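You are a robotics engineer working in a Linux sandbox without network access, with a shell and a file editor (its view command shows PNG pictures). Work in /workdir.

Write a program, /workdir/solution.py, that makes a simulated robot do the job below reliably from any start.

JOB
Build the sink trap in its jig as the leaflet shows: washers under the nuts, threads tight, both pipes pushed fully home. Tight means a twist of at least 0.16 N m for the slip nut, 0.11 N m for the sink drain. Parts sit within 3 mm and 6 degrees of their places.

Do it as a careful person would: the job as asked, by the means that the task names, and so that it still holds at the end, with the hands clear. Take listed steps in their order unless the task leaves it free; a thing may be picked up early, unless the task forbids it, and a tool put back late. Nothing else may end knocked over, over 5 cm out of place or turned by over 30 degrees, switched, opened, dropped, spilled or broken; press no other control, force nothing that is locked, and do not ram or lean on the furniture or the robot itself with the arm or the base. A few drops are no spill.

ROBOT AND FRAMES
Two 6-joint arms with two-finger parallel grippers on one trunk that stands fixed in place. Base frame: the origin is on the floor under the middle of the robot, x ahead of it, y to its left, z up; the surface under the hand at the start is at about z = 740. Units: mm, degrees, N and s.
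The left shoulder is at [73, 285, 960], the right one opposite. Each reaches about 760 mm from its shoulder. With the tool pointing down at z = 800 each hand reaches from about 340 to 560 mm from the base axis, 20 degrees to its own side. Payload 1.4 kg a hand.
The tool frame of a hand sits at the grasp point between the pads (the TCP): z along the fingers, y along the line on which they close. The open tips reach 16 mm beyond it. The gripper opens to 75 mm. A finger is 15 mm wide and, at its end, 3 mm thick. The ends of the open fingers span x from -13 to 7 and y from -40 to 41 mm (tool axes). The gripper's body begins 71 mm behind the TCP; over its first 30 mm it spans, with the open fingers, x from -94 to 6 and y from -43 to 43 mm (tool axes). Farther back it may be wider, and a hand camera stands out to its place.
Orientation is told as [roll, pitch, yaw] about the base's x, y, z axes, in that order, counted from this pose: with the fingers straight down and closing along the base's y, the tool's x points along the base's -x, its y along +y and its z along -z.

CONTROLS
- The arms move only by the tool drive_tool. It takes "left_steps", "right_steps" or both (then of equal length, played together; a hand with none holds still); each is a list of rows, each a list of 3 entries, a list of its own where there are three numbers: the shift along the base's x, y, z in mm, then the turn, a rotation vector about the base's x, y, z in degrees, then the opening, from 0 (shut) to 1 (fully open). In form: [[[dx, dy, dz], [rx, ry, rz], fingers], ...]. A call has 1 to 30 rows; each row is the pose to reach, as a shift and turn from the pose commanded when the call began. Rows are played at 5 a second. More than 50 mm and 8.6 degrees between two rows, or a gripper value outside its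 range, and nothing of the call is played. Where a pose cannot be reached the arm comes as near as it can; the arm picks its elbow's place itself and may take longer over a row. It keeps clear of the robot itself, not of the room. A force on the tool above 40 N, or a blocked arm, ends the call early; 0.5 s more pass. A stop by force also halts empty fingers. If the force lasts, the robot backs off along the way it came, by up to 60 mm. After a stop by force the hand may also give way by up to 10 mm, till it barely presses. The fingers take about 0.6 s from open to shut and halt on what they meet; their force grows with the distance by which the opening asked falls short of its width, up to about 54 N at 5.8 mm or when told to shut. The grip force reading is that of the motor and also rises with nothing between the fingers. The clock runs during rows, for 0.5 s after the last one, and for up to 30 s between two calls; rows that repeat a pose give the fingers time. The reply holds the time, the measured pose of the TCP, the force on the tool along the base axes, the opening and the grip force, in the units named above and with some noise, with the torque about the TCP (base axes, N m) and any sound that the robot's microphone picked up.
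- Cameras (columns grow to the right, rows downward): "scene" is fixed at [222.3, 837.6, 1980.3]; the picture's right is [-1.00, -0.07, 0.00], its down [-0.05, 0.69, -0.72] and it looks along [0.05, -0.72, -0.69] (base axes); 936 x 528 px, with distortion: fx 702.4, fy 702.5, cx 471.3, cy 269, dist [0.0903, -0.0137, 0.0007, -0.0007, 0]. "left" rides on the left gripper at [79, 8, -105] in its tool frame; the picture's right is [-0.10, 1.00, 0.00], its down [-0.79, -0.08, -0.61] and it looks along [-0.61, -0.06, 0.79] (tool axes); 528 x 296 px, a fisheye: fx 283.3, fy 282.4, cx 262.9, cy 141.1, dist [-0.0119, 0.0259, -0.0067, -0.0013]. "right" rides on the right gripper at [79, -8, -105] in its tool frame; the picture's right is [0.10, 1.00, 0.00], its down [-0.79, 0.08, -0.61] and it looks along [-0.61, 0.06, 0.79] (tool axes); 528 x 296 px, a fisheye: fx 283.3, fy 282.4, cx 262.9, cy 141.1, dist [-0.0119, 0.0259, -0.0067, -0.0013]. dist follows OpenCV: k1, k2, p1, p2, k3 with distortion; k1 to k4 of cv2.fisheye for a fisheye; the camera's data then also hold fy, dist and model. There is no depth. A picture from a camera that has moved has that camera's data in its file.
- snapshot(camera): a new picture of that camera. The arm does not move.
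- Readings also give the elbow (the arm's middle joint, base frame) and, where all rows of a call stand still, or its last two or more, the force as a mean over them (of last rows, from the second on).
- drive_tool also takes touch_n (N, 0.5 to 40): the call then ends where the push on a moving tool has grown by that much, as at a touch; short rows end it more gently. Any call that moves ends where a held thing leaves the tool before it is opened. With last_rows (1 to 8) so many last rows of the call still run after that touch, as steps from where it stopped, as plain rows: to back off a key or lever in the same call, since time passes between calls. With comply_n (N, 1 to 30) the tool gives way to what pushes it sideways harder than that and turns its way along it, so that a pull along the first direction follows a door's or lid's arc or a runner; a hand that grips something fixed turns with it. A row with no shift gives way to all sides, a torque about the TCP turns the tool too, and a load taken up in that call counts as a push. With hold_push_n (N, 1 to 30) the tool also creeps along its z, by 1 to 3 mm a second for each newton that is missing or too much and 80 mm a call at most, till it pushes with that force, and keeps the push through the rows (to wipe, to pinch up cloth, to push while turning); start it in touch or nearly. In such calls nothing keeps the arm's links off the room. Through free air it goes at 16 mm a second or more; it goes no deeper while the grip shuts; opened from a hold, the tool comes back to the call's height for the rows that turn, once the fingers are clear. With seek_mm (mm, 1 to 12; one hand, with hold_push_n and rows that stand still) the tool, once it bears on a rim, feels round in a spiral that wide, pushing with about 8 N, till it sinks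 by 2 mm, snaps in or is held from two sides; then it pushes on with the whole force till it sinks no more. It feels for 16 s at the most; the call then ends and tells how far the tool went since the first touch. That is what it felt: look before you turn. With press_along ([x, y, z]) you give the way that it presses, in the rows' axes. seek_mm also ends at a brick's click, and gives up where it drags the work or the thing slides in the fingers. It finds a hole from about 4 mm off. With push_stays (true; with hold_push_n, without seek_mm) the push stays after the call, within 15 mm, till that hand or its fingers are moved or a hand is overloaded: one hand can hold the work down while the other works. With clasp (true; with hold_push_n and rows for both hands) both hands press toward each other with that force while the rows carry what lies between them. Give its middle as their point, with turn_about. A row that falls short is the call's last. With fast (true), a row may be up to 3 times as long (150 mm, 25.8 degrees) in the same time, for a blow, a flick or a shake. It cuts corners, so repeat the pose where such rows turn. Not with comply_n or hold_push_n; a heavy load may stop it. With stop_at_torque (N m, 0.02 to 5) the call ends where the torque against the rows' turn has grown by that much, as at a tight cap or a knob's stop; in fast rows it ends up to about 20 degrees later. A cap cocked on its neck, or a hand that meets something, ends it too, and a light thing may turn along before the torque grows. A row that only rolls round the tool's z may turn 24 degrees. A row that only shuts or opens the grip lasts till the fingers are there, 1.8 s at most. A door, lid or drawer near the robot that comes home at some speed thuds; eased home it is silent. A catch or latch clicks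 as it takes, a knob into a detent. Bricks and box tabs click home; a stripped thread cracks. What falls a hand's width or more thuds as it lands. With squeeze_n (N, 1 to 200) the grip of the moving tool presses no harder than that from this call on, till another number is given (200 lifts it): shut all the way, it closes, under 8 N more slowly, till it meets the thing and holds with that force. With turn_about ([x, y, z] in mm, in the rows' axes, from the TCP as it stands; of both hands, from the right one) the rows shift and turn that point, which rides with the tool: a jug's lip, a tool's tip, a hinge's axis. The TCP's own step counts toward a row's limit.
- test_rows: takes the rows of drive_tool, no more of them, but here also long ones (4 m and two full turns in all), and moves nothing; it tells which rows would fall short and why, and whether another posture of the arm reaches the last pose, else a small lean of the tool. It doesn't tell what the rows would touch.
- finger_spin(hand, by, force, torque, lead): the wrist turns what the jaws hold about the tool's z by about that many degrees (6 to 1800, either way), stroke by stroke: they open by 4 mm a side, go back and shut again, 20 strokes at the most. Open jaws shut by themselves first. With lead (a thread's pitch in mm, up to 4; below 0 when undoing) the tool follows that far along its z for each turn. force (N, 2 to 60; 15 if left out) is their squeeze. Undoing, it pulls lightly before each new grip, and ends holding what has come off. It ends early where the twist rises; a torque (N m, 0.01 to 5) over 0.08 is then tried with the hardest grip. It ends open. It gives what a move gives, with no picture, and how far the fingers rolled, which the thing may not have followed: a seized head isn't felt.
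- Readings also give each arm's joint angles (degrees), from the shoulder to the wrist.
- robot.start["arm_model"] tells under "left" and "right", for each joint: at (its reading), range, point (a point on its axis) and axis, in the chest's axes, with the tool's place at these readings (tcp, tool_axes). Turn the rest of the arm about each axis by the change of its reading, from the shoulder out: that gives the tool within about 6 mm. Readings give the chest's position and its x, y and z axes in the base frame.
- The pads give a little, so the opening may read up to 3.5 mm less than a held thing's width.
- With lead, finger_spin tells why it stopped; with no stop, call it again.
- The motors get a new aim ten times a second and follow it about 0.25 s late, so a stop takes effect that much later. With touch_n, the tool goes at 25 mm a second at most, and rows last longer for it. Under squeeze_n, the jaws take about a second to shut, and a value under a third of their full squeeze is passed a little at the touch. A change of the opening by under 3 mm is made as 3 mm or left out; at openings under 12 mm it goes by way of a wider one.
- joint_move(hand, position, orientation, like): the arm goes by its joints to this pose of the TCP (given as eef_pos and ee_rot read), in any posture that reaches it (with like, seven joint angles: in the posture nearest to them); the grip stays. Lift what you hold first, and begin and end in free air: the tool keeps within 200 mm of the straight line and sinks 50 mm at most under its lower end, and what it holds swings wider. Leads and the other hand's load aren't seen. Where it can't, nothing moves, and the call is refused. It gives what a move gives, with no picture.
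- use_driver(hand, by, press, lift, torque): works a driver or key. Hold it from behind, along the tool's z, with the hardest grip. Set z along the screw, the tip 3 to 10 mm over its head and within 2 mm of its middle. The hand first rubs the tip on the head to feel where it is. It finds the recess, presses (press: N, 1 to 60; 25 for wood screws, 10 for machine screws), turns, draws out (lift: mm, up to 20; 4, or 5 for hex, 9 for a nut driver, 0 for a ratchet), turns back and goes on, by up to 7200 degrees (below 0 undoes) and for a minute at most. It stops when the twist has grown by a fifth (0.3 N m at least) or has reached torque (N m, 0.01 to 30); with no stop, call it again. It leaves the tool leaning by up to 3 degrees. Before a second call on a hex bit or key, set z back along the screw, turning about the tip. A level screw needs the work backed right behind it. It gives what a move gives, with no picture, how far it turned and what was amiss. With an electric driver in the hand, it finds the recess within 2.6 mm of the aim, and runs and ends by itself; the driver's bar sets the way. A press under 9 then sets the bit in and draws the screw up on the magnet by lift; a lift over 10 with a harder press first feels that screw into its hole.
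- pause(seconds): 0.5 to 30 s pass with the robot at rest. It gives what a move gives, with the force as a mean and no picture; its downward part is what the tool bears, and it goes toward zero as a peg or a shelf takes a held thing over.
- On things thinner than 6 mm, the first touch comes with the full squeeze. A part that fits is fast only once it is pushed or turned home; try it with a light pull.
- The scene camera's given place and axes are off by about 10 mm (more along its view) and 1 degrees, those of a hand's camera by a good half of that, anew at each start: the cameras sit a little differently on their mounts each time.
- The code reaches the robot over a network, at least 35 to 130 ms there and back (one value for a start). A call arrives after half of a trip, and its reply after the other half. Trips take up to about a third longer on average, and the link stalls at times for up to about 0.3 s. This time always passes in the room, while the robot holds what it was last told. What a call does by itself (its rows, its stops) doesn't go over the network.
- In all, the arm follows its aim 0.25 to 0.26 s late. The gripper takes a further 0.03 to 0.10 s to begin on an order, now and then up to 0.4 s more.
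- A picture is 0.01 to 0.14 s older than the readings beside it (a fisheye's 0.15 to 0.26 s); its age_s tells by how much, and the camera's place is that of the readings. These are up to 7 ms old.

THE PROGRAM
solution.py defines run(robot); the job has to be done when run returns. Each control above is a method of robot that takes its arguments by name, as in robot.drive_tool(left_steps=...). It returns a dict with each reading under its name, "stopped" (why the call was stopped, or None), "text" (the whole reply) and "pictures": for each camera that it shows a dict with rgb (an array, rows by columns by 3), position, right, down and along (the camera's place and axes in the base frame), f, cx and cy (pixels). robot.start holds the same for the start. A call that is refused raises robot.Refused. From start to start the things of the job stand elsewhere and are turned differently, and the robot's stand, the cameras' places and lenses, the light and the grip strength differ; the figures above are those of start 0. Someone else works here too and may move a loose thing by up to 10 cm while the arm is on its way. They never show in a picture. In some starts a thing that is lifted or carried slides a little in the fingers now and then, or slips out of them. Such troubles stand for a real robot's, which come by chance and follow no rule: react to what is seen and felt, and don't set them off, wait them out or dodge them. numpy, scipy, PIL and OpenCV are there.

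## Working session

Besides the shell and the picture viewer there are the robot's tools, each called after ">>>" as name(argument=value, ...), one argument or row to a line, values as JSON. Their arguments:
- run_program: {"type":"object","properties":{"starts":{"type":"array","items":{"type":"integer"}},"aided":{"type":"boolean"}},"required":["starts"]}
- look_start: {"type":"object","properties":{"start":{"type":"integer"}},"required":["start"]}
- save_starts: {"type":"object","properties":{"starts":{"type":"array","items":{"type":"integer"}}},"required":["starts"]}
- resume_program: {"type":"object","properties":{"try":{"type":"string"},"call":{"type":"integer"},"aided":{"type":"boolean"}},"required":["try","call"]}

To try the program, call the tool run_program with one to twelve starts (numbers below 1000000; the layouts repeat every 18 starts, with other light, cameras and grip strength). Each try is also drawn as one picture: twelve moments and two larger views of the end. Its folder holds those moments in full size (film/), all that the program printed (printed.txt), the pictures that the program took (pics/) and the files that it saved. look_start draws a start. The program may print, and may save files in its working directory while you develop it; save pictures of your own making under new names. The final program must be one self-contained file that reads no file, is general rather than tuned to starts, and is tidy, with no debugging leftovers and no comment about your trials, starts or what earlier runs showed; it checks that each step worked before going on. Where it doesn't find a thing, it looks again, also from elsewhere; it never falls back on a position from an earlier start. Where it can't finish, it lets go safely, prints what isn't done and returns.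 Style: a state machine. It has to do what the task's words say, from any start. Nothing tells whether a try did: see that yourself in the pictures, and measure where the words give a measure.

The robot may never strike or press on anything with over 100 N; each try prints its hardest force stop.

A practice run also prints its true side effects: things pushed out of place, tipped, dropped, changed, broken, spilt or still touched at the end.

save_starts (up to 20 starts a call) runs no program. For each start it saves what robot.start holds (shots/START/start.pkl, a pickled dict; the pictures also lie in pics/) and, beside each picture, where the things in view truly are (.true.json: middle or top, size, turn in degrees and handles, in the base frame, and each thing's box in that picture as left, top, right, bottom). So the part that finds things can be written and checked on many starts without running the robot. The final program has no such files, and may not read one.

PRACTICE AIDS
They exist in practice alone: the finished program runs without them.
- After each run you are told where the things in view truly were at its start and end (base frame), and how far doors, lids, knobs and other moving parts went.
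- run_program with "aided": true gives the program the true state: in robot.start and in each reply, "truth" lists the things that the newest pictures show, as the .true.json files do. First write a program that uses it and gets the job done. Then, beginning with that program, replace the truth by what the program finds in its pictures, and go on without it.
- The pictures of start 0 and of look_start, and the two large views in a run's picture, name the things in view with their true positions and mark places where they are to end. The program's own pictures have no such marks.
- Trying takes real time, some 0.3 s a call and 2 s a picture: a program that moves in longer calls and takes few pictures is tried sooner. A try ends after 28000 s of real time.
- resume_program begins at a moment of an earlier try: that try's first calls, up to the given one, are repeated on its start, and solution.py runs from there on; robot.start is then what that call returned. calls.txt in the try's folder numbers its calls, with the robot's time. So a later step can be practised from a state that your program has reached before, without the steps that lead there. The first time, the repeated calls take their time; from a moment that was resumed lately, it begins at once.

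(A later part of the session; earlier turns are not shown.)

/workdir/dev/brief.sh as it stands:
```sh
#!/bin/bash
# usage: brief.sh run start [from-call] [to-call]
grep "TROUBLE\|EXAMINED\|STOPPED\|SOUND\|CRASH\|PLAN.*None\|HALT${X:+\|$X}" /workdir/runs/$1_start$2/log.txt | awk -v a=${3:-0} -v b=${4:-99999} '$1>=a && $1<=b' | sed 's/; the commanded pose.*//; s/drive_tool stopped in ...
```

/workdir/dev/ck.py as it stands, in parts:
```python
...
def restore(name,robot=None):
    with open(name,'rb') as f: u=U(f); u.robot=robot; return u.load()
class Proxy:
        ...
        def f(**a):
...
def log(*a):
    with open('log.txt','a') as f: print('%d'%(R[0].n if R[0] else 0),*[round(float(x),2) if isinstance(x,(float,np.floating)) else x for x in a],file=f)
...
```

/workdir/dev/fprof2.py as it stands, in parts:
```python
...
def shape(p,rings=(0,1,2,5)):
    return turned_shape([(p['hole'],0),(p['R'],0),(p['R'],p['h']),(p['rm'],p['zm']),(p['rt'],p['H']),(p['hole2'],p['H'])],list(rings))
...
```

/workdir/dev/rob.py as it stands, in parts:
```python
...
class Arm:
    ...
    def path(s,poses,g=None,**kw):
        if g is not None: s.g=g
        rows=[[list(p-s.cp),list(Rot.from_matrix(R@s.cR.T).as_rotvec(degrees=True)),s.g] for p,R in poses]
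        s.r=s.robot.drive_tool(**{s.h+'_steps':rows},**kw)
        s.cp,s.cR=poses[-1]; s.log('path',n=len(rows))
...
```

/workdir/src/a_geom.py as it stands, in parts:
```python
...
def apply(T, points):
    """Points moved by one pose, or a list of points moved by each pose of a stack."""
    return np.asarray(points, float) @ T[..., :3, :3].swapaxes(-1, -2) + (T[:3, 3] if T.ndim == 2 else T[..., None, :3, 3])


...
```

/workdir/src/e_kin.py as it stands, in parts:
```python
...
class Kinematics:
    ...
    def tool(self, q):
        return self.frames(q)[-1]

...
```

```bash
cd /workdir/dev; python - <<'EOF'
import cv2,glob,numpy as np
from lib import grid
ims=[cv2.resize(cv2.imread('../runs/066_start47/g/%d.jpg'%n),(450,345)) for n in (908,1021,1124)]
fs=sorted(glob.glob('../runs/066_start47/film/*.png')); print(fs[-3:])
a=cv2.imread(fs[-2]); a=cv2.resize(a[60:400,200:860],None,fx=1.36,fy=1.36)
b=cv2.resize(cv2.imread(glob.glob('../runs/066_start47/pics/132[5-9]_*.png')[0])[::-1,::-1],(1350-a.shape[1],a.shape[0]))
cv2.imwrite('v.png',np.vstack([np.hstack(ims),np.hstack([a,b])]))
EOF
cat ../src/i_find.py | sed -n 1,150p
```

```text
['../runs/066_start47/film/09_2586s.png', '../runs/066_start47/film/10_3032s.png', '../runs/066_start47/film/11_3375s.png']


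# ---------------------------------------------------------------- finding things

class Thing:
    """Something on the table. tilts are the turns about its x in which it can come to rest, the usual one first."""

    def __init__(self, name, shape, colour=CHROME, tilts=(0,), is_round=True, pose=None):
        self.name, self.shape, self.colour, self.tilts, self.is_round, self.pose = name, shape, colour, tilts, is_round, pose

    @property
    def middle(self):
        return apply(self.pose, self.shape.middle)

    def resting(self, tilt):
        """Its pose when it rests with this tilt, its middle over the origin."""
        T = rot_x(tilt) @ shift(-self.shape.middle)
        return shift(0, 0, -apply(T, self.shape.surface(1.5))[:, 2].min()) @ T

    def distance(self, P):
        return self.shape.distance(apply(inv(self.pose), P))


def evidence(picture, colour):
    """For each pixel, how much it speaks for (up to 1) or against (down to -1) a thing of this colour."""
    votes = np.array([-1, -1, -1, -1, -1, -1, 0], np.float32)
    votes[NEUTRAL] = 0 if colour == BLUE else -1
    votes[NEUTRAL if colour in (WHITE, CHROME) else colour] = 1
    if colour == WHITE:  # white bleeds into its darker surroundings
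        return cv2.erode(votes[picture.kind], np.ones((3, 3), np.uint8))
    return votes[picture.kind]


def stencil(xy, cell, half, sure=slice(None)):
    """Weights on a square grid that add up to 1 over the sure points and to -1 over a band round all of them."""
    def covered(points):
        mask = np.zeros((2 * half + 1, 2 * half + 1), np.uint8)
        i = np.clip(np.round(points / cell).astype(int) + half, 0, 2 * half)
        mask[i[:, 1], i[:, 0]] = 1
        return cv2.morphologyEx(mask, cv2.MORPH_CLOSE, np.ones((3, 3), np.uint8))

    whole, band = covered(xy), cv2.getStructuringElement(cv2.MORPH_ELLIPSE, (7, 7))
    outside, inside = cv2.dilate(whole, band) - whole, covered(xy[sure]) * (1 - 0.6 * cv2.erode(whole, band))
    return (inside / inside.sum() - outside / outside.sum()).astype(np.float32)


def seen_from_above(P):
    """Which of a surface's points are uppermost."""
    cells = np.round((P[:, :2] - P[:, :2].min(0)) / 2.5).astype(int)
    top = np.full(cells.max(0) + 1, -np.inf)
    np.maximum.at(top, tuple(cells.T), P[:, 2])
    return P[:, 2] > top[tuple(cells.T)] - 2


def shine(picture, shape, T):
    """How much lighter than the table the lighter parts of a thing are; this tells white plastic from chrome."""
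    P = shape.surface(3.0)
    uv = picture.project(apply(T, P[~shape.hides(P, inv(T)[:3, 3])]))
    uv, green = uv[picture.shows(uv)], picture.rgb[..., 1] + np.float32(4)
    if len(uv) < 10 or not np.any(picture.kind == TABLE):
        return 0.55
    return float(np.log(np.percentile(sample(green, uv[None]), 80) / np.median(green[picture.kind == TABLE])))


class TopView:
    """Where the pictures show a colour, seen from above on one level."""
    CELL = 3.0

    def __init__(self, pictures, colour, jig, height, depth):
        self.turn = rot_z(heading(jig[:3, 0]))
        self.points = apply(jig, plane_grid(np.arange(-580, 581, self.CELL), np.arange(-330, depth, self.CELL), height))
        votes, weights = 0.0, 1e-3
        for picture in pictures:
            uv, ray = picture.pixels(self.points), self.points - picture.pose[:3, 3]
            trust = np.array([1, 1, 1, 0.1, 1, 1, 0], np.float32)[picture.kind]
            weight = sample(trust, uv) * (1e5 * ray[..., 2] / np.linalg.norm(ray, axis=-1) ** 3) ** 2
            votes, weights = votes + weight * sample(evidence(picture, colour), uv), weights + weight
        self.map = (votes / weights).astype(np.float32)

    def erase(self, thing, margin):
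        near = np.linalg.norm(self.points - thing.middle, axis=-1) < thing.shape.radius + margin
        self.map[near] = np.where(thing.distance(self.points[near]) < margin, -1, self.map[near])

    def best_places(self, weights_at, yaws, count, apart):
        """The best (score, pose) pairs for a pattern whose weights are given for each yaw."""
        scores = np.array([cv2.filter2D(self.map, -1, weights_at(yaw), borderType=cv2.BORDER_REPLICATE) for yaw in yaws])
        best, places = scores.max(0), []
        for _ in range(count):
            i = np.unravel_index(np.argmax(best), best.shape)
            places.append((best[i] / 2, shift(*self.points[i][:2], TABLE_Z) @ self.turn @ rot_z(yaws[np.argmax(scores[:, i[0], i[1]])])))
            best[np.linalg.norm(self.points - self.points[i], axis=-1) < apart] = -2
        return places

    def places_for(self, thing, tilt, count):
        rest = thing.resting(tilt)
        P, half = apply(rest, thing.shape.surface(1.5)), int(thing.shape.radius / self.CELL) + 4
        lopsided = not thing.is_round or tilt % 180
        yaws = np.arange(0, 360, 6 if thing.shape.radius > 40 else 30) if lopsided else [0]
        places = self.best_places(lambda yaw: stencil(apply(rot_z(yaw), P)[:, :2], self.CELL, half), yaws, count, 30)
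        return [T @ rest for score, T in places if score > 0.12]


def find_leaflet(pictures, jig):
    """The pose of the leaflet's lower edge."""
    view = TopView(pictures, NEUTRAL, jig, 0, 380)
    grid = view.CELL * plane_grid(np.arange(-85, 86), np.arange(-55, 56), 0)

    def weights_at(yaw):
        x, y, _ = np.moveaxis(apply(rot_z(-yaw), grid), -1, 0)
        inside = (np.abs(x) < 220) & (y > 0) & (y < 40)
        outside = (np.abs(x) < 240) & (np.abs(y) < 30) & ~inside
        return (inside / inside.sum() - outside / outside.sum()).astype(np.float32)

    score, pose = view.best_places(weights_at, np.arange(-30, 31, 2), 1, 0)[0]
    return pose if score > 0.5 else None


def in_camera(picture, things):
    return [(thing.shape, inv(picture.pose) @ thing.pose) for thing in things]


def silhouette_match(picture, thing, T, others, reach):
    """Slide a thing's silhouette, at pose T in the camera's frame, by up to `reach` mm onto its colour.

    Returns the match (up to 1), the share of the silhouette that could be judged, and the pose.
    """
    cell = np.clip(thing.shape.radius / 35, 1.0, 2.5)
    middle = apply(T, thing.shape.middle)
    facing, depth = swing(UP, middle), norm(middle)
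    half, play = int(1.15 * thing.shape.radius / cell) + 4, int(reach / cell)
    P = apply(inv(facing) @ T, thing.shape.surface(1.5))
    mirrors_no_table = seen_from_above(apply(picture.pose @ facing, P)) if thing.colour == CHROME else slice(None)
    weights = stencil(P[:, :2] / P[:, 2:] * depth, cell, half, mirrors_no_table)
    line = cell * np.arange(-half - play, half + play + 1)
    grid = apply(facing, plane_grid(line, line, depth))
    patch = sample(evidence(picture, thing.colour), picture.project(grid))
    known = sample((picture.kind != UNKNOWN).astype(np.float32), picture.project(grid))
    for shape, U in others:
        hidden = shape.hides(apply(inv(U), grid[::3, ::3].reshape(-1, 3) * (1 - 25 / depth)), inv(U)[:3, 3])
        known[np.kron(hidden.reshape(grid[::3, ::3].shape[:2]), np.ones((3, 3), bool))[:len(line), :len(line)]] = 0
    scores = cv2.matchTemplate(patch * known, weights, cv2.TM_CCORR)
    judged = cv2.matchTemplate(known, np.abs(weights), cv2.TM_CCORR)
    away = np.linalg.norm(plane_grid(*[np.arange(-play, play + 1)] * 2, 0), axis=-1) / max(play, 1)
    i, j = np.unravel_index(np.argmax(scores / (judged + 0.5) - 0.1 * away ** 2), scores.shape)
    return scores[i, j] / (judged[i, j] + 0.05), judged[i, j] / 2, swing(middle, grid[half + i, half + j]) @ T


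def locate(thing, guess, pictures, others, reach=20.0, least=0.0, chance=None):
    """Fit a thing, starting from a guess of its pose, in the pictures that show it best. Returns a score and its pose.
Traceback (most recent call last):
  File "<stdin>", line 6, in <module>
IndexError: list index out of range
```

View /workdir/dev/v.png

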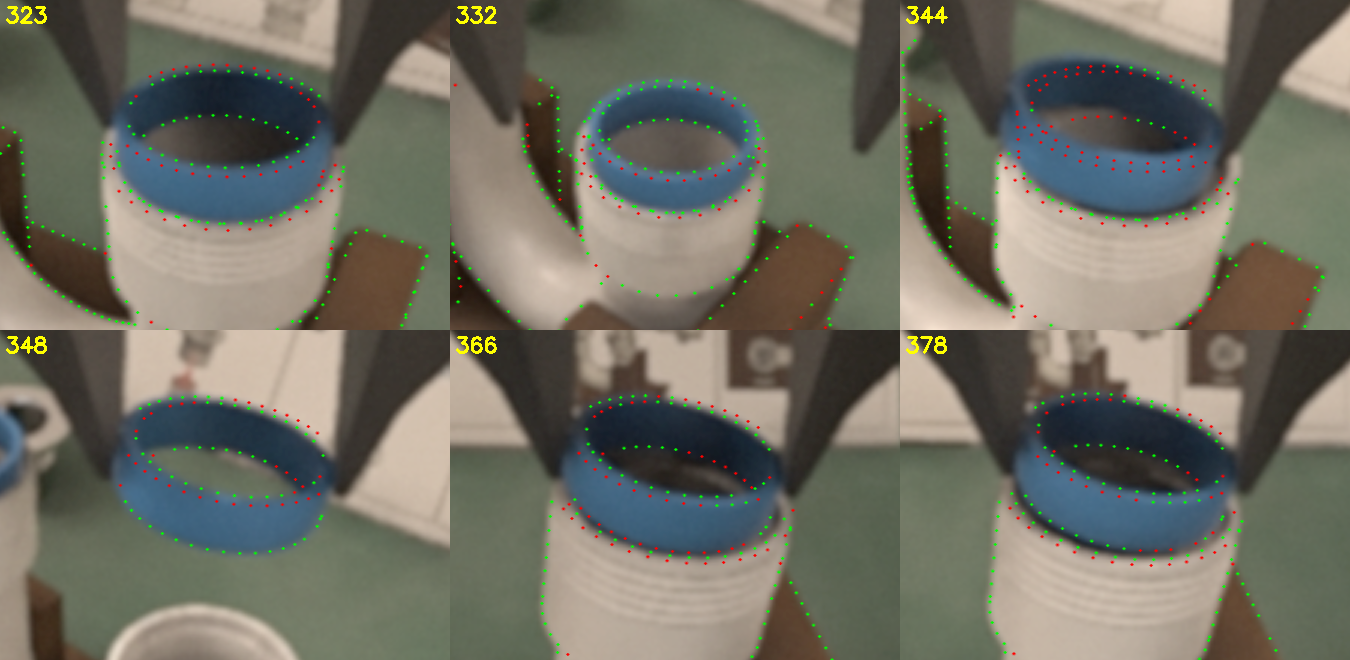

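```bash
cd /workdir/dev; python - <<'EOF'
import cv2,glob,numpy as np
ims=[cv2.resize(cv2.imread('../runs/066_start47/g/%d.jpg'%n),(400,306)) for n in (908,1021,1124)]
fs=sorted(glob.glob('../runs/066_start47/film/*.png'))
a=cv2.imread(fs[-1]); print(a.shape); a=cv2.resize(a,(800,int(800*a.shape[0]/a.shape[1]))); a=np.hstack([a,np.zeros((a.shape[0],400,3),np.uint8)])
cv2.imwrite('v.png',np.vstack([np.hstack(ims),a]))
EOF
sed -n 150,230p ../src/i_find.py
```

```text
(400, 640, 3)

    With a source of chance, a poor fit is followed by wider searches.
    """
    shape, middle = thing.shape, apply(guess, thing.shape.middle)
    others = [other for other in others if norm(other.middle - middle) < other.shape.radius + shape.radius + 90]
    skin = apply(guess, shape.surface(8.0))
    worth = {p: np.mean(p.shows(p.pixels(skin))) ** 2 * 300 / max(norm(p.pose[:3, 3] - middle), 150) for p in pictures}
    views = []
    for p in sorted(pictures, key=worth.get, reverse=True)[:5]:
        if worth[p] > 0.1 * max(worth.values()) > 0:
            match, judged, T = silhouette_match(p, thing, inv(p.pose) @ guess, in_camera(p, others), reach)
            views.append((judged * worth[p] + 1e-6, match, p, p.pose @ T))
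    views = sorted(views, key=lambda view: -view[0])[:3]
    if not views:
        return 0.0, guess
    weights, matches, pictures, poses = zip(*[view for view in views if view[0] > 0.2 * views[0][0]])
    match = np.average(matches, weights=weights)
    if match < least:
        return 0.0, guess

    rays = [unit(apply(T, shape.middle) - p.pose[:3, 3]) for p, T in zip(pictures, poses)]
    across = [np.eye(3) - np.outer(ray, ray) for ray in rays]
    prior = np.diag([0.01, 0.01, 0.15])
    centre = np.linalg.solve(prior + sum(across), prior @ middle + sum(A @ p.pose[:3, 3] for A, p in zip(across, pictures)))
    start = shift(centre - middle) @ guess
    slips = [turn_vector(swing(centre - p.pose[:3, 3], ray))@p.pose[:3, :3] for p, ray in zip(pictures, rays)]

    def pose_of(x):
        return about(centre, nudge(x)) @ start

    def poses_of(x):
        return [turn(slip) @ inv(p.pose) @ pose_of(x) for p, slip in zip(pictures, x[6:].reshape(-1, 3))]

    def outlines_at(x):
        return [Outline(p, shape, T, in_camera(p, others)) for p, T in zip(pictures, poses_of(x))]

    def attempt(x, first_stages):
        for stages in (first_stages, (3, 2)):
            outlines = outlines_at(x)
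            x, _ = fit(poses_of, outlines, spread, stages, x)
        return np.average([outline.support(T) for outline, T in zip(outlines, poses_of(x))], weights=weights), x

    first, spread = np.append(np.zeros(6), slips), np.array([10, 10, 4, 3, 3, 8] + [0.5, 0.5, 0.2] * len(pictures))
    support, x = attempt(first, (6, 4))
    for share in (0.4, 0.7, 0.5) if chance else ():
        if support < 0.85:
            found = sought(poses_of, outlines_at(first)[:1], np.diag((share * spread) ** 2), first, chance)
            support, x = max((support, x), attempt(found, (3,)), key=lambda one: one[0])
    match = np.average([silhouette_match(p, thing, T, in_camera(p, others), 2)[0] for p, T in zip(pictures, poses_of(x))], weights=weights)
    light = np.average([shine(p, shape, T) for p, T in zip(pictures, poses_of(x))], weights=weights)
    doubt = {WHITE: 0.6 - light, CHROME: light - 0.5}.get(thing.colour, 0.0)
    return (match + support) / 2 - 0.5 * max(doubt, 0.0), pose_of(x)


def thread_vote(picture, T, others):
    """Above zero if the tailpiece, at pose T in the camera's frame, shows its thread at its upper end.

    The thread breaks the streaks of light that run along the smooth tube.
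    """
    eye = inv(T)[:3, 3]
    around = np.radians(heading(eye)) + np.arcsin(np.linspace(-0.75, 0.75, 21))[:, None]
    light = np.log(picture.rgb.astype(np.float32).mean(2) + 25)
    breaks = []
    for heights in (85 - np.arange(6, 22, 0.5), np.arange(6, 22, 0.5)):
        P = apply(T, np.stack(np.broadcast_arrays(16 * np.cos(around), 16 * np.sin(around), heights), -1))
        uv = picture.project(P)
        seen = picture.shows(uv)
        for shape, U in others:
            seen &= ~shape.hides(apply(inv(U), P.reshape(-1, 3)), inv(U)[:3, 3]).reshape(seen.shape)
        strips = sample(light, uv)[seen.all(1)]
        if len(strips) < 10:
            return 0.0
        steps = np.sqrt(np.abs(strips[:, 4:] - strips[:, :-4]) + 0.004).mean(0) ** 2
        breaks.append(steps[4:15].max() / (steps[19:].mean() + 0.02))
    return float(np.log(breaks[0] / breaks[1]))
```

View /workdir/dev/v.png

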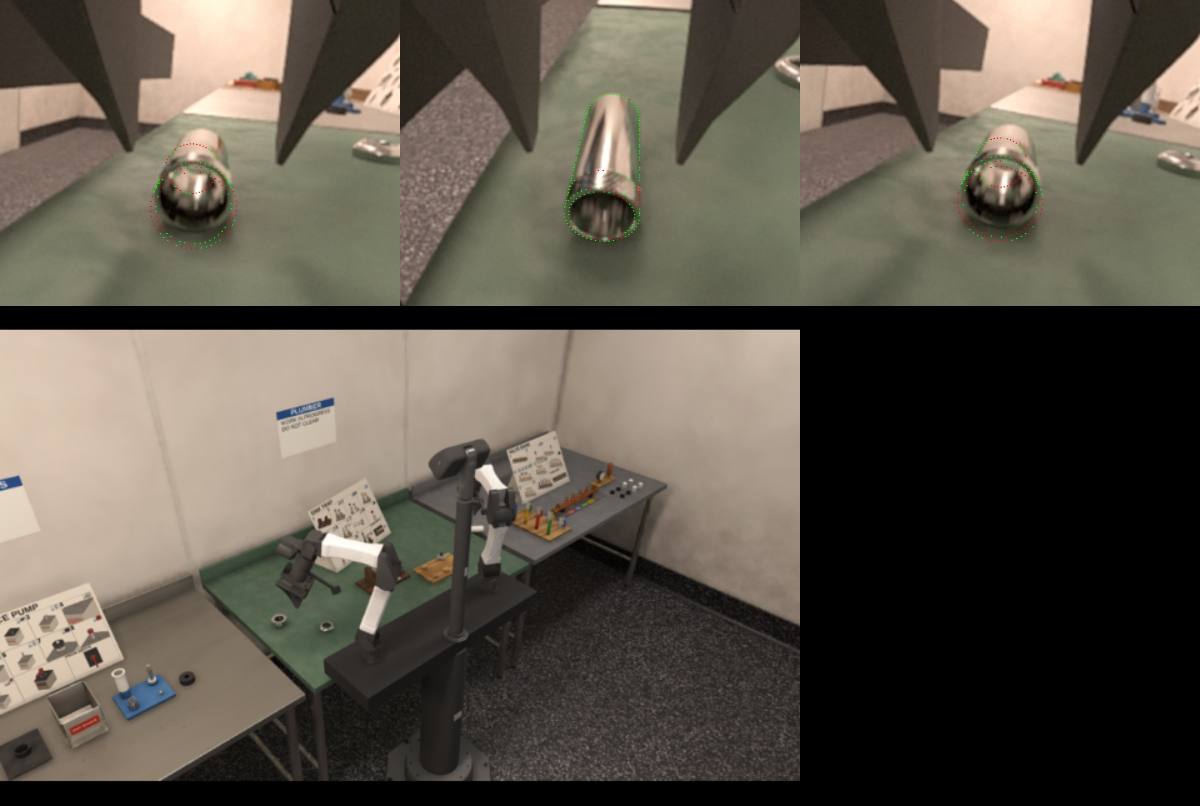

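```bash
cd /workdir/dev; sed -n '1318,1326p' ../runs/066_start47/calls.txt | cut -c1-200; cat > slips.py <<'EOF'
from ck import *
for d in sorted(glob.glob('/workdir/runs/0[56][0-9]_start*')):
    if not os.path.exists(d+'/log.txt'): continue
    L=[l.rstrip() for l in open(d+'/log.txt')]; T={}
    for l in open(d+'/calls.txt'):
        w=l.split()
        if w and w[0].isdigit(): T[int(w[0])]=float(w[1])
    closed=None; state=''
    for i,l in enumerate(L):
        w=l.split()
        if len(w)<2 or not w[0].isdigit(): continue
        if w[1]=='closed': closed=int(w[0])
        if w[1]=='STATE': state=' '.join(w[2:-2])
        if 'left the tool' in l and closed:
            n=int(w[0]); f=glob.glob(f'{d}/ck_{n}_recover.pkl'); at=''
            if f:
                try:
                    job,_=restore(f[0]); a=job.bench.arms['right' in l]; at=apply(a.tool(),PAD).round()
                except Exception as e: at='?'
            nxt=[x for x in L[i:] if 'STOCK' in x][:1]; key=state.split()[-1][:5]
            found=[t for t in nxt[0].split() if t.startswith(key)] if nxt else ''
            print(d[-11:],n,state,'dt %.0f'%(T.get(n,0)-T.get(closed,0)),l.split('row')[1][:3],at,found)
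EOF
python slips.py
```

```text
1318 2421.2 s drive_tool
1319 2421.2 s snapshot
1320 2422.8 s drive_tool
1321 2424.8 s drive_tool
1322 2424.8 s snapshot
1323 2429.5 s drive_tool
1324 2430.5 s drive_tool
1325 2431.3 s joint_move
1326 2434.4 s drive_tool
/056_start3 1181 handle gasket dt 2  7  [ 345. -241.  814.] ['gaske:342,-235,766/0']
/056_start3 1273 handle gasket dt 2  6  [ 340. -235.  808.] 
059_start18 405 tighten slip nut dt 184  30 [ 354. -470.  887.] ['nut:?']
059_start18 422 tighten slip nut dt 216  19 [ 374. -452.  888.] ['nut:?']
059_start18 452 tighten slip nut dt 279  19 [ 376. -446.  882.] ['nut:?']
059_start18 483 tighten slip nut dt 338  21 [ 373. -458.  896.] ['nut:?']
059_start20 411 tighten slip nut dt 207  21 [522.  95. 894.] []
059_start20 444 tighten slip nut dt 268  18 [532. 108. 893.] []
059_start20 464 tighten slip nut dt 301  25 [518.  92. 888.] []
059_start20 483 tighten slip nut dt 333  19 [544. 115. 889.] []
059_start20 504 tighten slip nut dt 371  16 [492. 134. 870.] []
059_start20 541 tighten slip nut dt 446  22 [511. 141. 863.] []
059_start21 621 tighten slip nut dt 231  16 [487.  12. 861.] 
059_start25 561 tighten slip nut dt 290  25 [491. 143. 889.] 
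059_start25 623 tighten slip nut dt 409  16 [472. 136. 881.] 
059_start25 643 tighten slip nut dt 446  22 [508. 100. 896.] 
059_start25 665 tighten slip nut dt 492  21 [527. 117. 888.] 
059_start25 666 recover slip nut dt 492  1   
059_start25 682 tighten slip nut dt 524  22 [506.  91. 887.] 
059_start25 701 tighten slip nut dt 560  25 [523. 102. 885.] 
059_start26 632 bring tailpiece dt 5  6  [ 399. -449.  876.] ['tailp:405,-454,755/90']
059_start26 732 bring tailpiece dt 5  1  [ 420. -447.  863.] ['tailp:438,-442,755/89']
063_start28 476 handle slip nut dt 13  23 [343. 134. 787.] ['nut:367,137,750/0', 'nut:528,144,750/0']
063_start35 616 tighten slip nut dt 229  9  [ 342. -466.  870.] 
063_start35 640 tighten slip nut dt 271  9  [ 364. -448.  869.] 
063_start35 695 tighten slip nut dt 361  5  [ 349. -468.  866.] 
063_start36 471 tighten slip nut dt 209  4  [ 367. -463.  887.] ['nut:294,-306,766/82']
065_start28 480 handle slip nut dt 2  7  [527. 148. 787.] ['nut:523,138,750/0']
065_start37 420 tighten slip nut dt 207  11 [512.  21. 874.] 
065_start39 1013 bring wall flange dt 23  7  [ 506. -202.  905.] ['flang:597,-182,748/179']
065_start40 277 recover slip washer dt 75  6   ['washe:?', 'washe:454,-109,766/0']
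065_start40 1106 bring wall flange dt 18  13 [ 508. -166.  906.] ['flang:656,-186,748/179']
065_start40 1278 bring gasket dt 10  10 [ 567.   11. 1017.] ['gaske:547,-67,744/0']
066_start47 383 drop_in slip washer dt 80  2  [ 524. -106.  905.] ['washe:?', 'washe:372,-391,766/0']
066_start47 384 recover slip washer dt 80  1   ['washe:?', 'washe:372,-391,766/0']
066_start47 1323 handle wall arm dt 7  13 [ 590. -702.  998.] ['arm:775,-346,766/89']
066_start51 985 bring wall flange dt 19  7  [ 558. -374. 1027.] ['flang:661,-111,748/0']
066_start54 148 handle trap bend dt 2  7  [ 410. -249.  800.] ['bend:400,-303,760/87']
```

```bash
cd /workdir/dev; for s in 45 46 48 50 51 52 53 54 55 56; do echo "== $s"; W=110 bash brief.sh 066 $s | grep -v "EX nut\|heard snap\|EX tailp\|EX washer [-0-9.]* [0-9.]* [0-4]\.\|EX gasket\|EX .*drain\|EX strainer [-0-9.]* [0-9.]* [0-3]\." | awk 'NR>1'; done
```

```text
== 45
166 !! the sink drain was held awkwardly
268 !! the sink drain is not where it should be
496 EX trap bend 0.9 0.6 1.0 bend 510 -225 817 y-90 t1
1087 EX wall arm -0.0 0.2 1.1 arm 511 -337 876 y-89 t2
1177 EX wall flange -0.0 1.6 0.0 flange 510 -391 897 y7 t86
1438 EX trap bend 0.0 1.1 3.9 bend 510 -225 817 y-90 t4
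1443 EX wall arm -0.2 0.1 2.3 arm 510 -338 873 y-89 t4
1495 EX trap bend -0.1 0.9 1.1 bend 510 -225 817 y-91 t1
1500 EX wall arm 0.5 0.2 2.1 arm 510 -335 879 y-89 t1
1551 EX trap bend 0.0 0.6 0.9 bend 510 -225 817 y-90 t1
1555 EX wall arm 0.3 0.3 1.9 arm 511 -336 879 y-89 t1
1576 EX trap bend -0.2 0.8 1.3 bend 510 -225 817 y-91 t1
1581 EX wall arm 0.2 0.4 1.9 arm 511 -336 878 y-89 t1
1640 EX trap bend -0.4 0.6 1.9 bend 510 -225 817 y-91 t2
1645 EX wall arm 0.2 0.5 1.6 arm 510 -336 877 y-89 t2
1649 EX wall flange 0.4 1.6 0.0 flange 511 -387 904 y3 t88
== 46
715 STOPPED row 29 (right hand): the arm was blocked
715 !! the hand was stopped while fitting the tailpiece
748 STOPPED row 29 (right hand): the arm was blocked
748 !! the hand was stopped while fitting the tailpiece
955 EX wall arm -0.1 0.2 1.3 arm 509 -335 879 y-91 t0
1032 EX wall flange 0.8 1.6 0.0 flange 506 -389 901 y-176 t87
1119 !! the right arm cannot reach that far
1123 STOPPED row 8 (right hand): the force on the tool passed its limit at 40 N (the readings are from after t
1123 !! the right arm was stopped on its way
1141 !! the right arm cannot reach that far
1143 STOPPED row 9 (right hand): the arm was blocked
1143 PLAN sink drain None
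1143 !! the sink drain is not where it should be
1236 !! the right arm cannot reach that far
1241 !! the sink drain is not where it should be
1322 !! the right arm cannot reach that far
1323 STOPPED row 2 (right hand): the arm was blocked
1324 STOPPED row 9 (right hand): the arm was blocked (hand on something outside)
1547 EX strainer -0.6 4.2 9.0 strainer 504 -195 973 y161 t4
1558 !! the strainer did not sit right
1593 EX strainer -1.0 4.1 9.3 strainer 505 -196 973 y-167 t4
1609 !! the strainer did not sit right
1666 EX trap bend -0.4 1.1 4.2 bend 510 -225 817 y-90 t4
1672 EX wall arm -0.3 0.2 0.5 arm 507 -338 872 y-91 t4
1707 EX trap bend 0.0 0.9 1.9 bend 510 -225 817 y-90 t2
1711 EX wall arm -0.3 0.2 0.7 arm 507 -336 877 y-91 t2
1715 EX wall flange 0.4 1.6 0.0 flange 506 -386 905 y-180 t89
== 48
746 EX wall arm 0.3 0.2 1.8 arm 509 -138 874 y-91 t3
820 EX wall flange -0.4 1.6 0.0 flange 508 -192 897 y4 t86
1180 EX trap bend -0.1 1.0 4.9 bend 510 -25 817 y-90 t5
1185 EX wall arm 0.3 0.3 0.8 arm 508 -130 887 y-90 t5
1241 EX trap bend 0.0 0.5 0.9 bend 510 -26 817 y-90 t0
1246 EX wall arm 0.2 0.3 0.8 arm 510 -135 880 y-91 t0
1250 EX wall flange -0.0 1.6 0.0 flange 509 -185 908 y0 t90
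== 50
823 EX wall arm 1.6 0.2 2.6 arm 509 -139 871 y-91 t4
904 EX wall flange -8.8 1.6 0.0 flange 507 -200 896 y-4 t86
933 EX wall flange 0.8 1.6 0.0 flange 508 -190 896 y-4 t86
1404 EX trap bend 0.3 0.7 4.4 bend 510 -25 817 y-90 t5
1408 EX wall arm 0.0 0.2 0.9 arm 507 -130 887 y-90 t5
1440 EX trap bend 0.2 0.6 1.0 bend 510 -25 817 y-91 t1
1445 EX wall arm -0.1 0.2 1.0 arm 508 -134 881 y-91 t1
1449 EX wall flange 2.4 1.6 0.0 flange 508 -181 911 y0 t91
1472 EX wall flange -0.4 1.6 0.0 flange 508 -184 911 y0 t91
1478 EX trap bend -0.0 0.7 1.0 bend 510 -25 817 y-90 t1
1484 EX wall arm -0.1 0.2 0.7 arm 508 -134 882 y-91 t1
1489 EX wall flange -0.4 1.6 0.0 flange 508 -184 911 y0 t91
== 51
432 EX washer 1.1 0.8 8.7 washer 507 -65 864 y-85 t7
445 !! the washer did not sit right
942 EX wall arm -0.6 0.2 1.4 arm 509 -137 876 y-90 t2
985 STOPPED row 7 (right hand): the held thing left the tool
985 SOUND heard thud, thud
985 !! the right arm was stopped on its way
1179 EX wall flange -1.2 1.6 0.0 flange 509 -192 896 y-8 t86
1497 EX trap bend -0.1 1.1 5.0 bend 510 -25 817 y-90 t4
1501 EX wall arm -0.5 0.2 0.7 arm 508 -139 871 y-90 t4
1524 EX trap bend 0.2 0.3 1.4 bend 510 -25 817 y-90 t1
1529 EX wall arm -0.4 0.2 0.7 arm 509 -136 878 y-90 t1
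1535 EX wall flange -0.0 1.6 0.0 flange 509 -187 906 y-2 t89
== 52
787 !! the wall arm is not where it should be
969 EX wall arm -0.1 0.0 1.0 arm 511 -87 875 y-90 t2
1058 EX wall flange 0.8 1.6 0.0 flange 510 -140 897 y0 t86
1379 EX strainer 0.3 2.6 4.3 strainer 505 76 967 y-99 t5
1385 EX trap bend 0.0 0.9 4.4 bend 510 25 817 y-90 t5
1390 EX wall arm -0.1 0.1 0.8 arm 508 -80 887 y-90 t5
1422 EX trap bend 0.2 0.6 0.8 bend 510 25 817 y-90 t1
1426 EX wall arm -0.1 0.2 1.2 arm 511 -85 880 y-90 t1
1432 EX wall flange 5.6 1.6 0.0 flange 511 -130 908 y0 t90
1459 EX wall flange -1.6 1.6 0.0 flange 513 -137 908 y-1 t90
1484 EX wall flange 0.8 1.6 0.0 flange 513 -135 907 y1 t90
1489 EX trap bend 0.2 0.3 1.2 bend 510 25 817 y-90 t1
1495 EX wall arm -0.2 0.2 0.8 arm 512 -85 879 y-90 t1
1500 EX wall flange 0.8 1.6 0.0 flange 513 -135 907 y1 t90
== 53
813 EX wall arm -0.5 0.1 1.1 arm 300 -493 877 y-135 t2
923 EX wall flange 0.4 1.6 0.0 flange 265 -533 897 y148 t86
1169 EX trap bend 0.5 0.7 3.0 bend 378 -414 817 y-135 t3
1173 EX wall arm -0.6 0.1 1.4 arm 300 -494 875 y-134 t3
1204 EX trap bend 0.9 0.5 1.1 bend 378 -414 817 y-135 t1
1210 EX wall arm -0.6 0.1 1.1 arm 301 -492 878 y-134 t1
1214 EX wall flange 2.0 1.6 0.0 flange 266 -527 906 y138 t89
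1238 EX wall flange 0.4 1.6 0.0 flange 266 -529 905 y138 t89
1243 EX trap bend 0.5 0.2 1.3 bend 378 -414 817 y-135 t1
1249 EX wall arm -0.6 0.1 1.1 arm 301 -493 878 y-134 t1
1255 EX wall flange 0.4 1.6 0.0 flange 266 -529 905 y138 t89
== 54
148 !! the hand was stopped while lifting the trap bend
325 EX trap bend -0.8 0.4 0.8 bend 343 -449 817 y-135 t1
861 EX wall arm -0.8 0.1 2.4 arm 266 -528 879 y-133 t1
964 EX wall flange -16.0 1.6 0.0 flange 217 -580 895 y-47 t86
989 EX wall flange -0.8 1.6 0.0 flange 227 -569 896 y-47 t86
1225 EX trap bend 0.5 0.9 4.5 bend 343 -449 817 y-136 t4
1232 EX wall arm -0.5 0.1 1.8 arm 263 -530 871 y-134 t4
1263 EX trap bend 0.0 0.3 1.0 bend 343 -449 817 y-135 t1
1269 EX wall arm -0.5 0.1 2.0 arm 266 -529 878 y-134 t1
1295 EX trap bend -0.2 0.3 0.7 bend 343 -450 817 y-135 t1
1300 EX wall arm -0.5 0.1 1.5 arm 268 -530 879 y-133 t1
1319 EX trap bend 0.1 0.2 0.9 bend 343 -450 817 y-135 t1
1325 EX wall arm -0.5 0.1 2.0 arm 268 -530 879 y-133 t1
1344 EX trap bend 0.3 0.1 1.3 bend 343 -450 817 y-135 t1
1351 EX wall arm -0.5 0.1 1.8 arm 268 -530 879 y-133 t1
1377 EX trap bend 0.2 0.1 0.8 bend 343 -449 817 y-135 t1
1382 EX wall arm -0.5 0.1 1.7 arm 267 -529 879 y-134 t1
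1387 EX wall flange 0.4 1.6 0.0 flange 232 -566 906 y-44 t89
== 55
446 !! the nut is not where it should be
709 !! the right arm cannot reach that far
864 EX wall arm -0.1 0.1 1.2 arm 511 -137 875 y-90 t2
964 EX wall flange -0.8 1.6 0.0 flange 511 -191 897 y2 t86
1241 EX trap bend 0.3 0.6 2.2 bend 510 -25 817 y-90 t2
1246 EX wall arm -0.2 0.2 0.9 arm 508 -136 877 y-90 t2
1251 EX wall flange 2.8 1.6 0.0 flange 507 -184 905 y0 t89
1276 EX wall flange -0.8 1.6 0.0 flange 507 -188 905 y1 t89
1281 EX trap bend 0.1 0.6 2.4 bend 510 -25 817 y-90 t2
1286 EX wall arm -0.4 0.2 0.9 arm 508 -136 877 y-90 t2
1291 EX wall flange -0.4 1.6 0.0 flange 507 -188 905 y1 t89
== 56
729 !! the wall arm is not to be seen between the fingers
737 EX wall arm 0.3 0.7 1.6 arm 507 -38 873 y-91 t4
749 !! the wall arm is not to be seen between the fingers
756 EX wall arm 0.9 1.1 1.1 arm 507 -38 873 y-91 t4
790 EX wall arm 0.8 0.6 1.3 arm 510 -37 876 y-90 t2
872 EX wall flange -0.8 1.6 0.0 flange 509 -91 897 y176 t86
1188 EX trap bend -0.0 0.6 3.0 bend 510 75 817 y-90 t3
1194 EX wall arm 0.4 0.6 0.8 arm 509 -32 884 y-90 t3
1227 EX trap bend -0.2 0.9 2.0 bend 510 75 817 y-91 t2
1231 EX wall arm 0.6 0.6 0.9 arm 509 -33 882 y-90 t2
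1259 EX trap bend -0.1 1.1 1.6 bend 510 75 817 y-90 t1
1263 EX wall arm 0.6 0.6 1.0 arm 511 -34 881 y-90 t1
1268 EX wall flange 13.2 1.6 0.0 flange 511 -71 910 y-178 t91
1300 EX wall flange 1.2 1.6 0.0 flange 512 -85 908 y179 t90
1306 EX trap bend -0.2 0.5 1.0 bend 510 75 817 y-90 t1
1311 EX wall arm 0.4 0.6 0.8 arm 512 -35 879 y-90 t1
1315 EX wall flange 1.2 1.6 0.0 flange 512 -85 908 y179 t90
```

```bash
cd /workdir; wc -l src/*.py; ls runs | tail -5; ls dev
```

```text
   148 src/a_geom.py
   188 src/b_shapes.py
   266 src/c_vision.py
    57 src/d_hand.py
    95 src/e_kin.py
   286 src/f_arm.py
    68 src/g_models.py
   108 src/h_calibrate.py
   224 src/i_find.py
   141 src/j_space.py
   130 src/k_parts.py
   376 src/m_bench.py
   246 src/n_route.py
    99 src/o_gauge.py
   191 src/p_handle.py
   454 src/q_mate.py
   322 src/r_job.py
  3399 total
066_start52
066_start53
066_start54
066_start55
066_start56
__pycache__
a.txt
arm1.py
arm2.py
b.txt
brief.sh
cache0.pkl
cache1.pkl
cache10.pkl
cache11.pkl
cache12.pkl
cache13.pkl
cache14.pkl
cache15.pkl
cache16.pkl
cache17.pkl
cache2.pkl
cache3.pkl
cache4.pkl
cache5.pkl
cache6.pkl
cache7.pkl
cache8.pkl
cache9.pkl
cal1.py
cal2.py
cal3.py
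cal7.pkl
cal7.py
cal8.py
cem0.py
cem1.py
ck.py
col0.py
core.py
dim1.py
e1.py
e2.py
e3.py
e4.py
e5.py
ed.py
exp.py
f1d.py
find0.py
find1.py
fing.pkl
fing0.py
fing1.py
fprof.py
fprof2.py
g.py
gf.py
gz.py
jig0.py
jig1.py
jig2.py
jigT.pkl
jigT2.pkl
lag.txt
last.sh
leaf0.py
lib.py
log.txt
mem.py
mkb.py
ortho0.py
ov.py
ov0.png
ov1.png
ov2.png
parts1.py
plan0.py
plan15.pkl
plan17.pkl
plan2.pkl
plan7.pkl
plan9.pkl
rec.py
reg.py
rob.py
sh.sh
slips.py
states.py
strokes.sh
survey0.py
t1.py
t2.py
t_mock.py
t_path.py
t_wf.py
tap0.py
thr.pkl
thr0.py
truth.py
v.png
v1.py
w2.py
w3.py
w4.py
w5.py
w6.py
w7.py
w8.py
why.py
```

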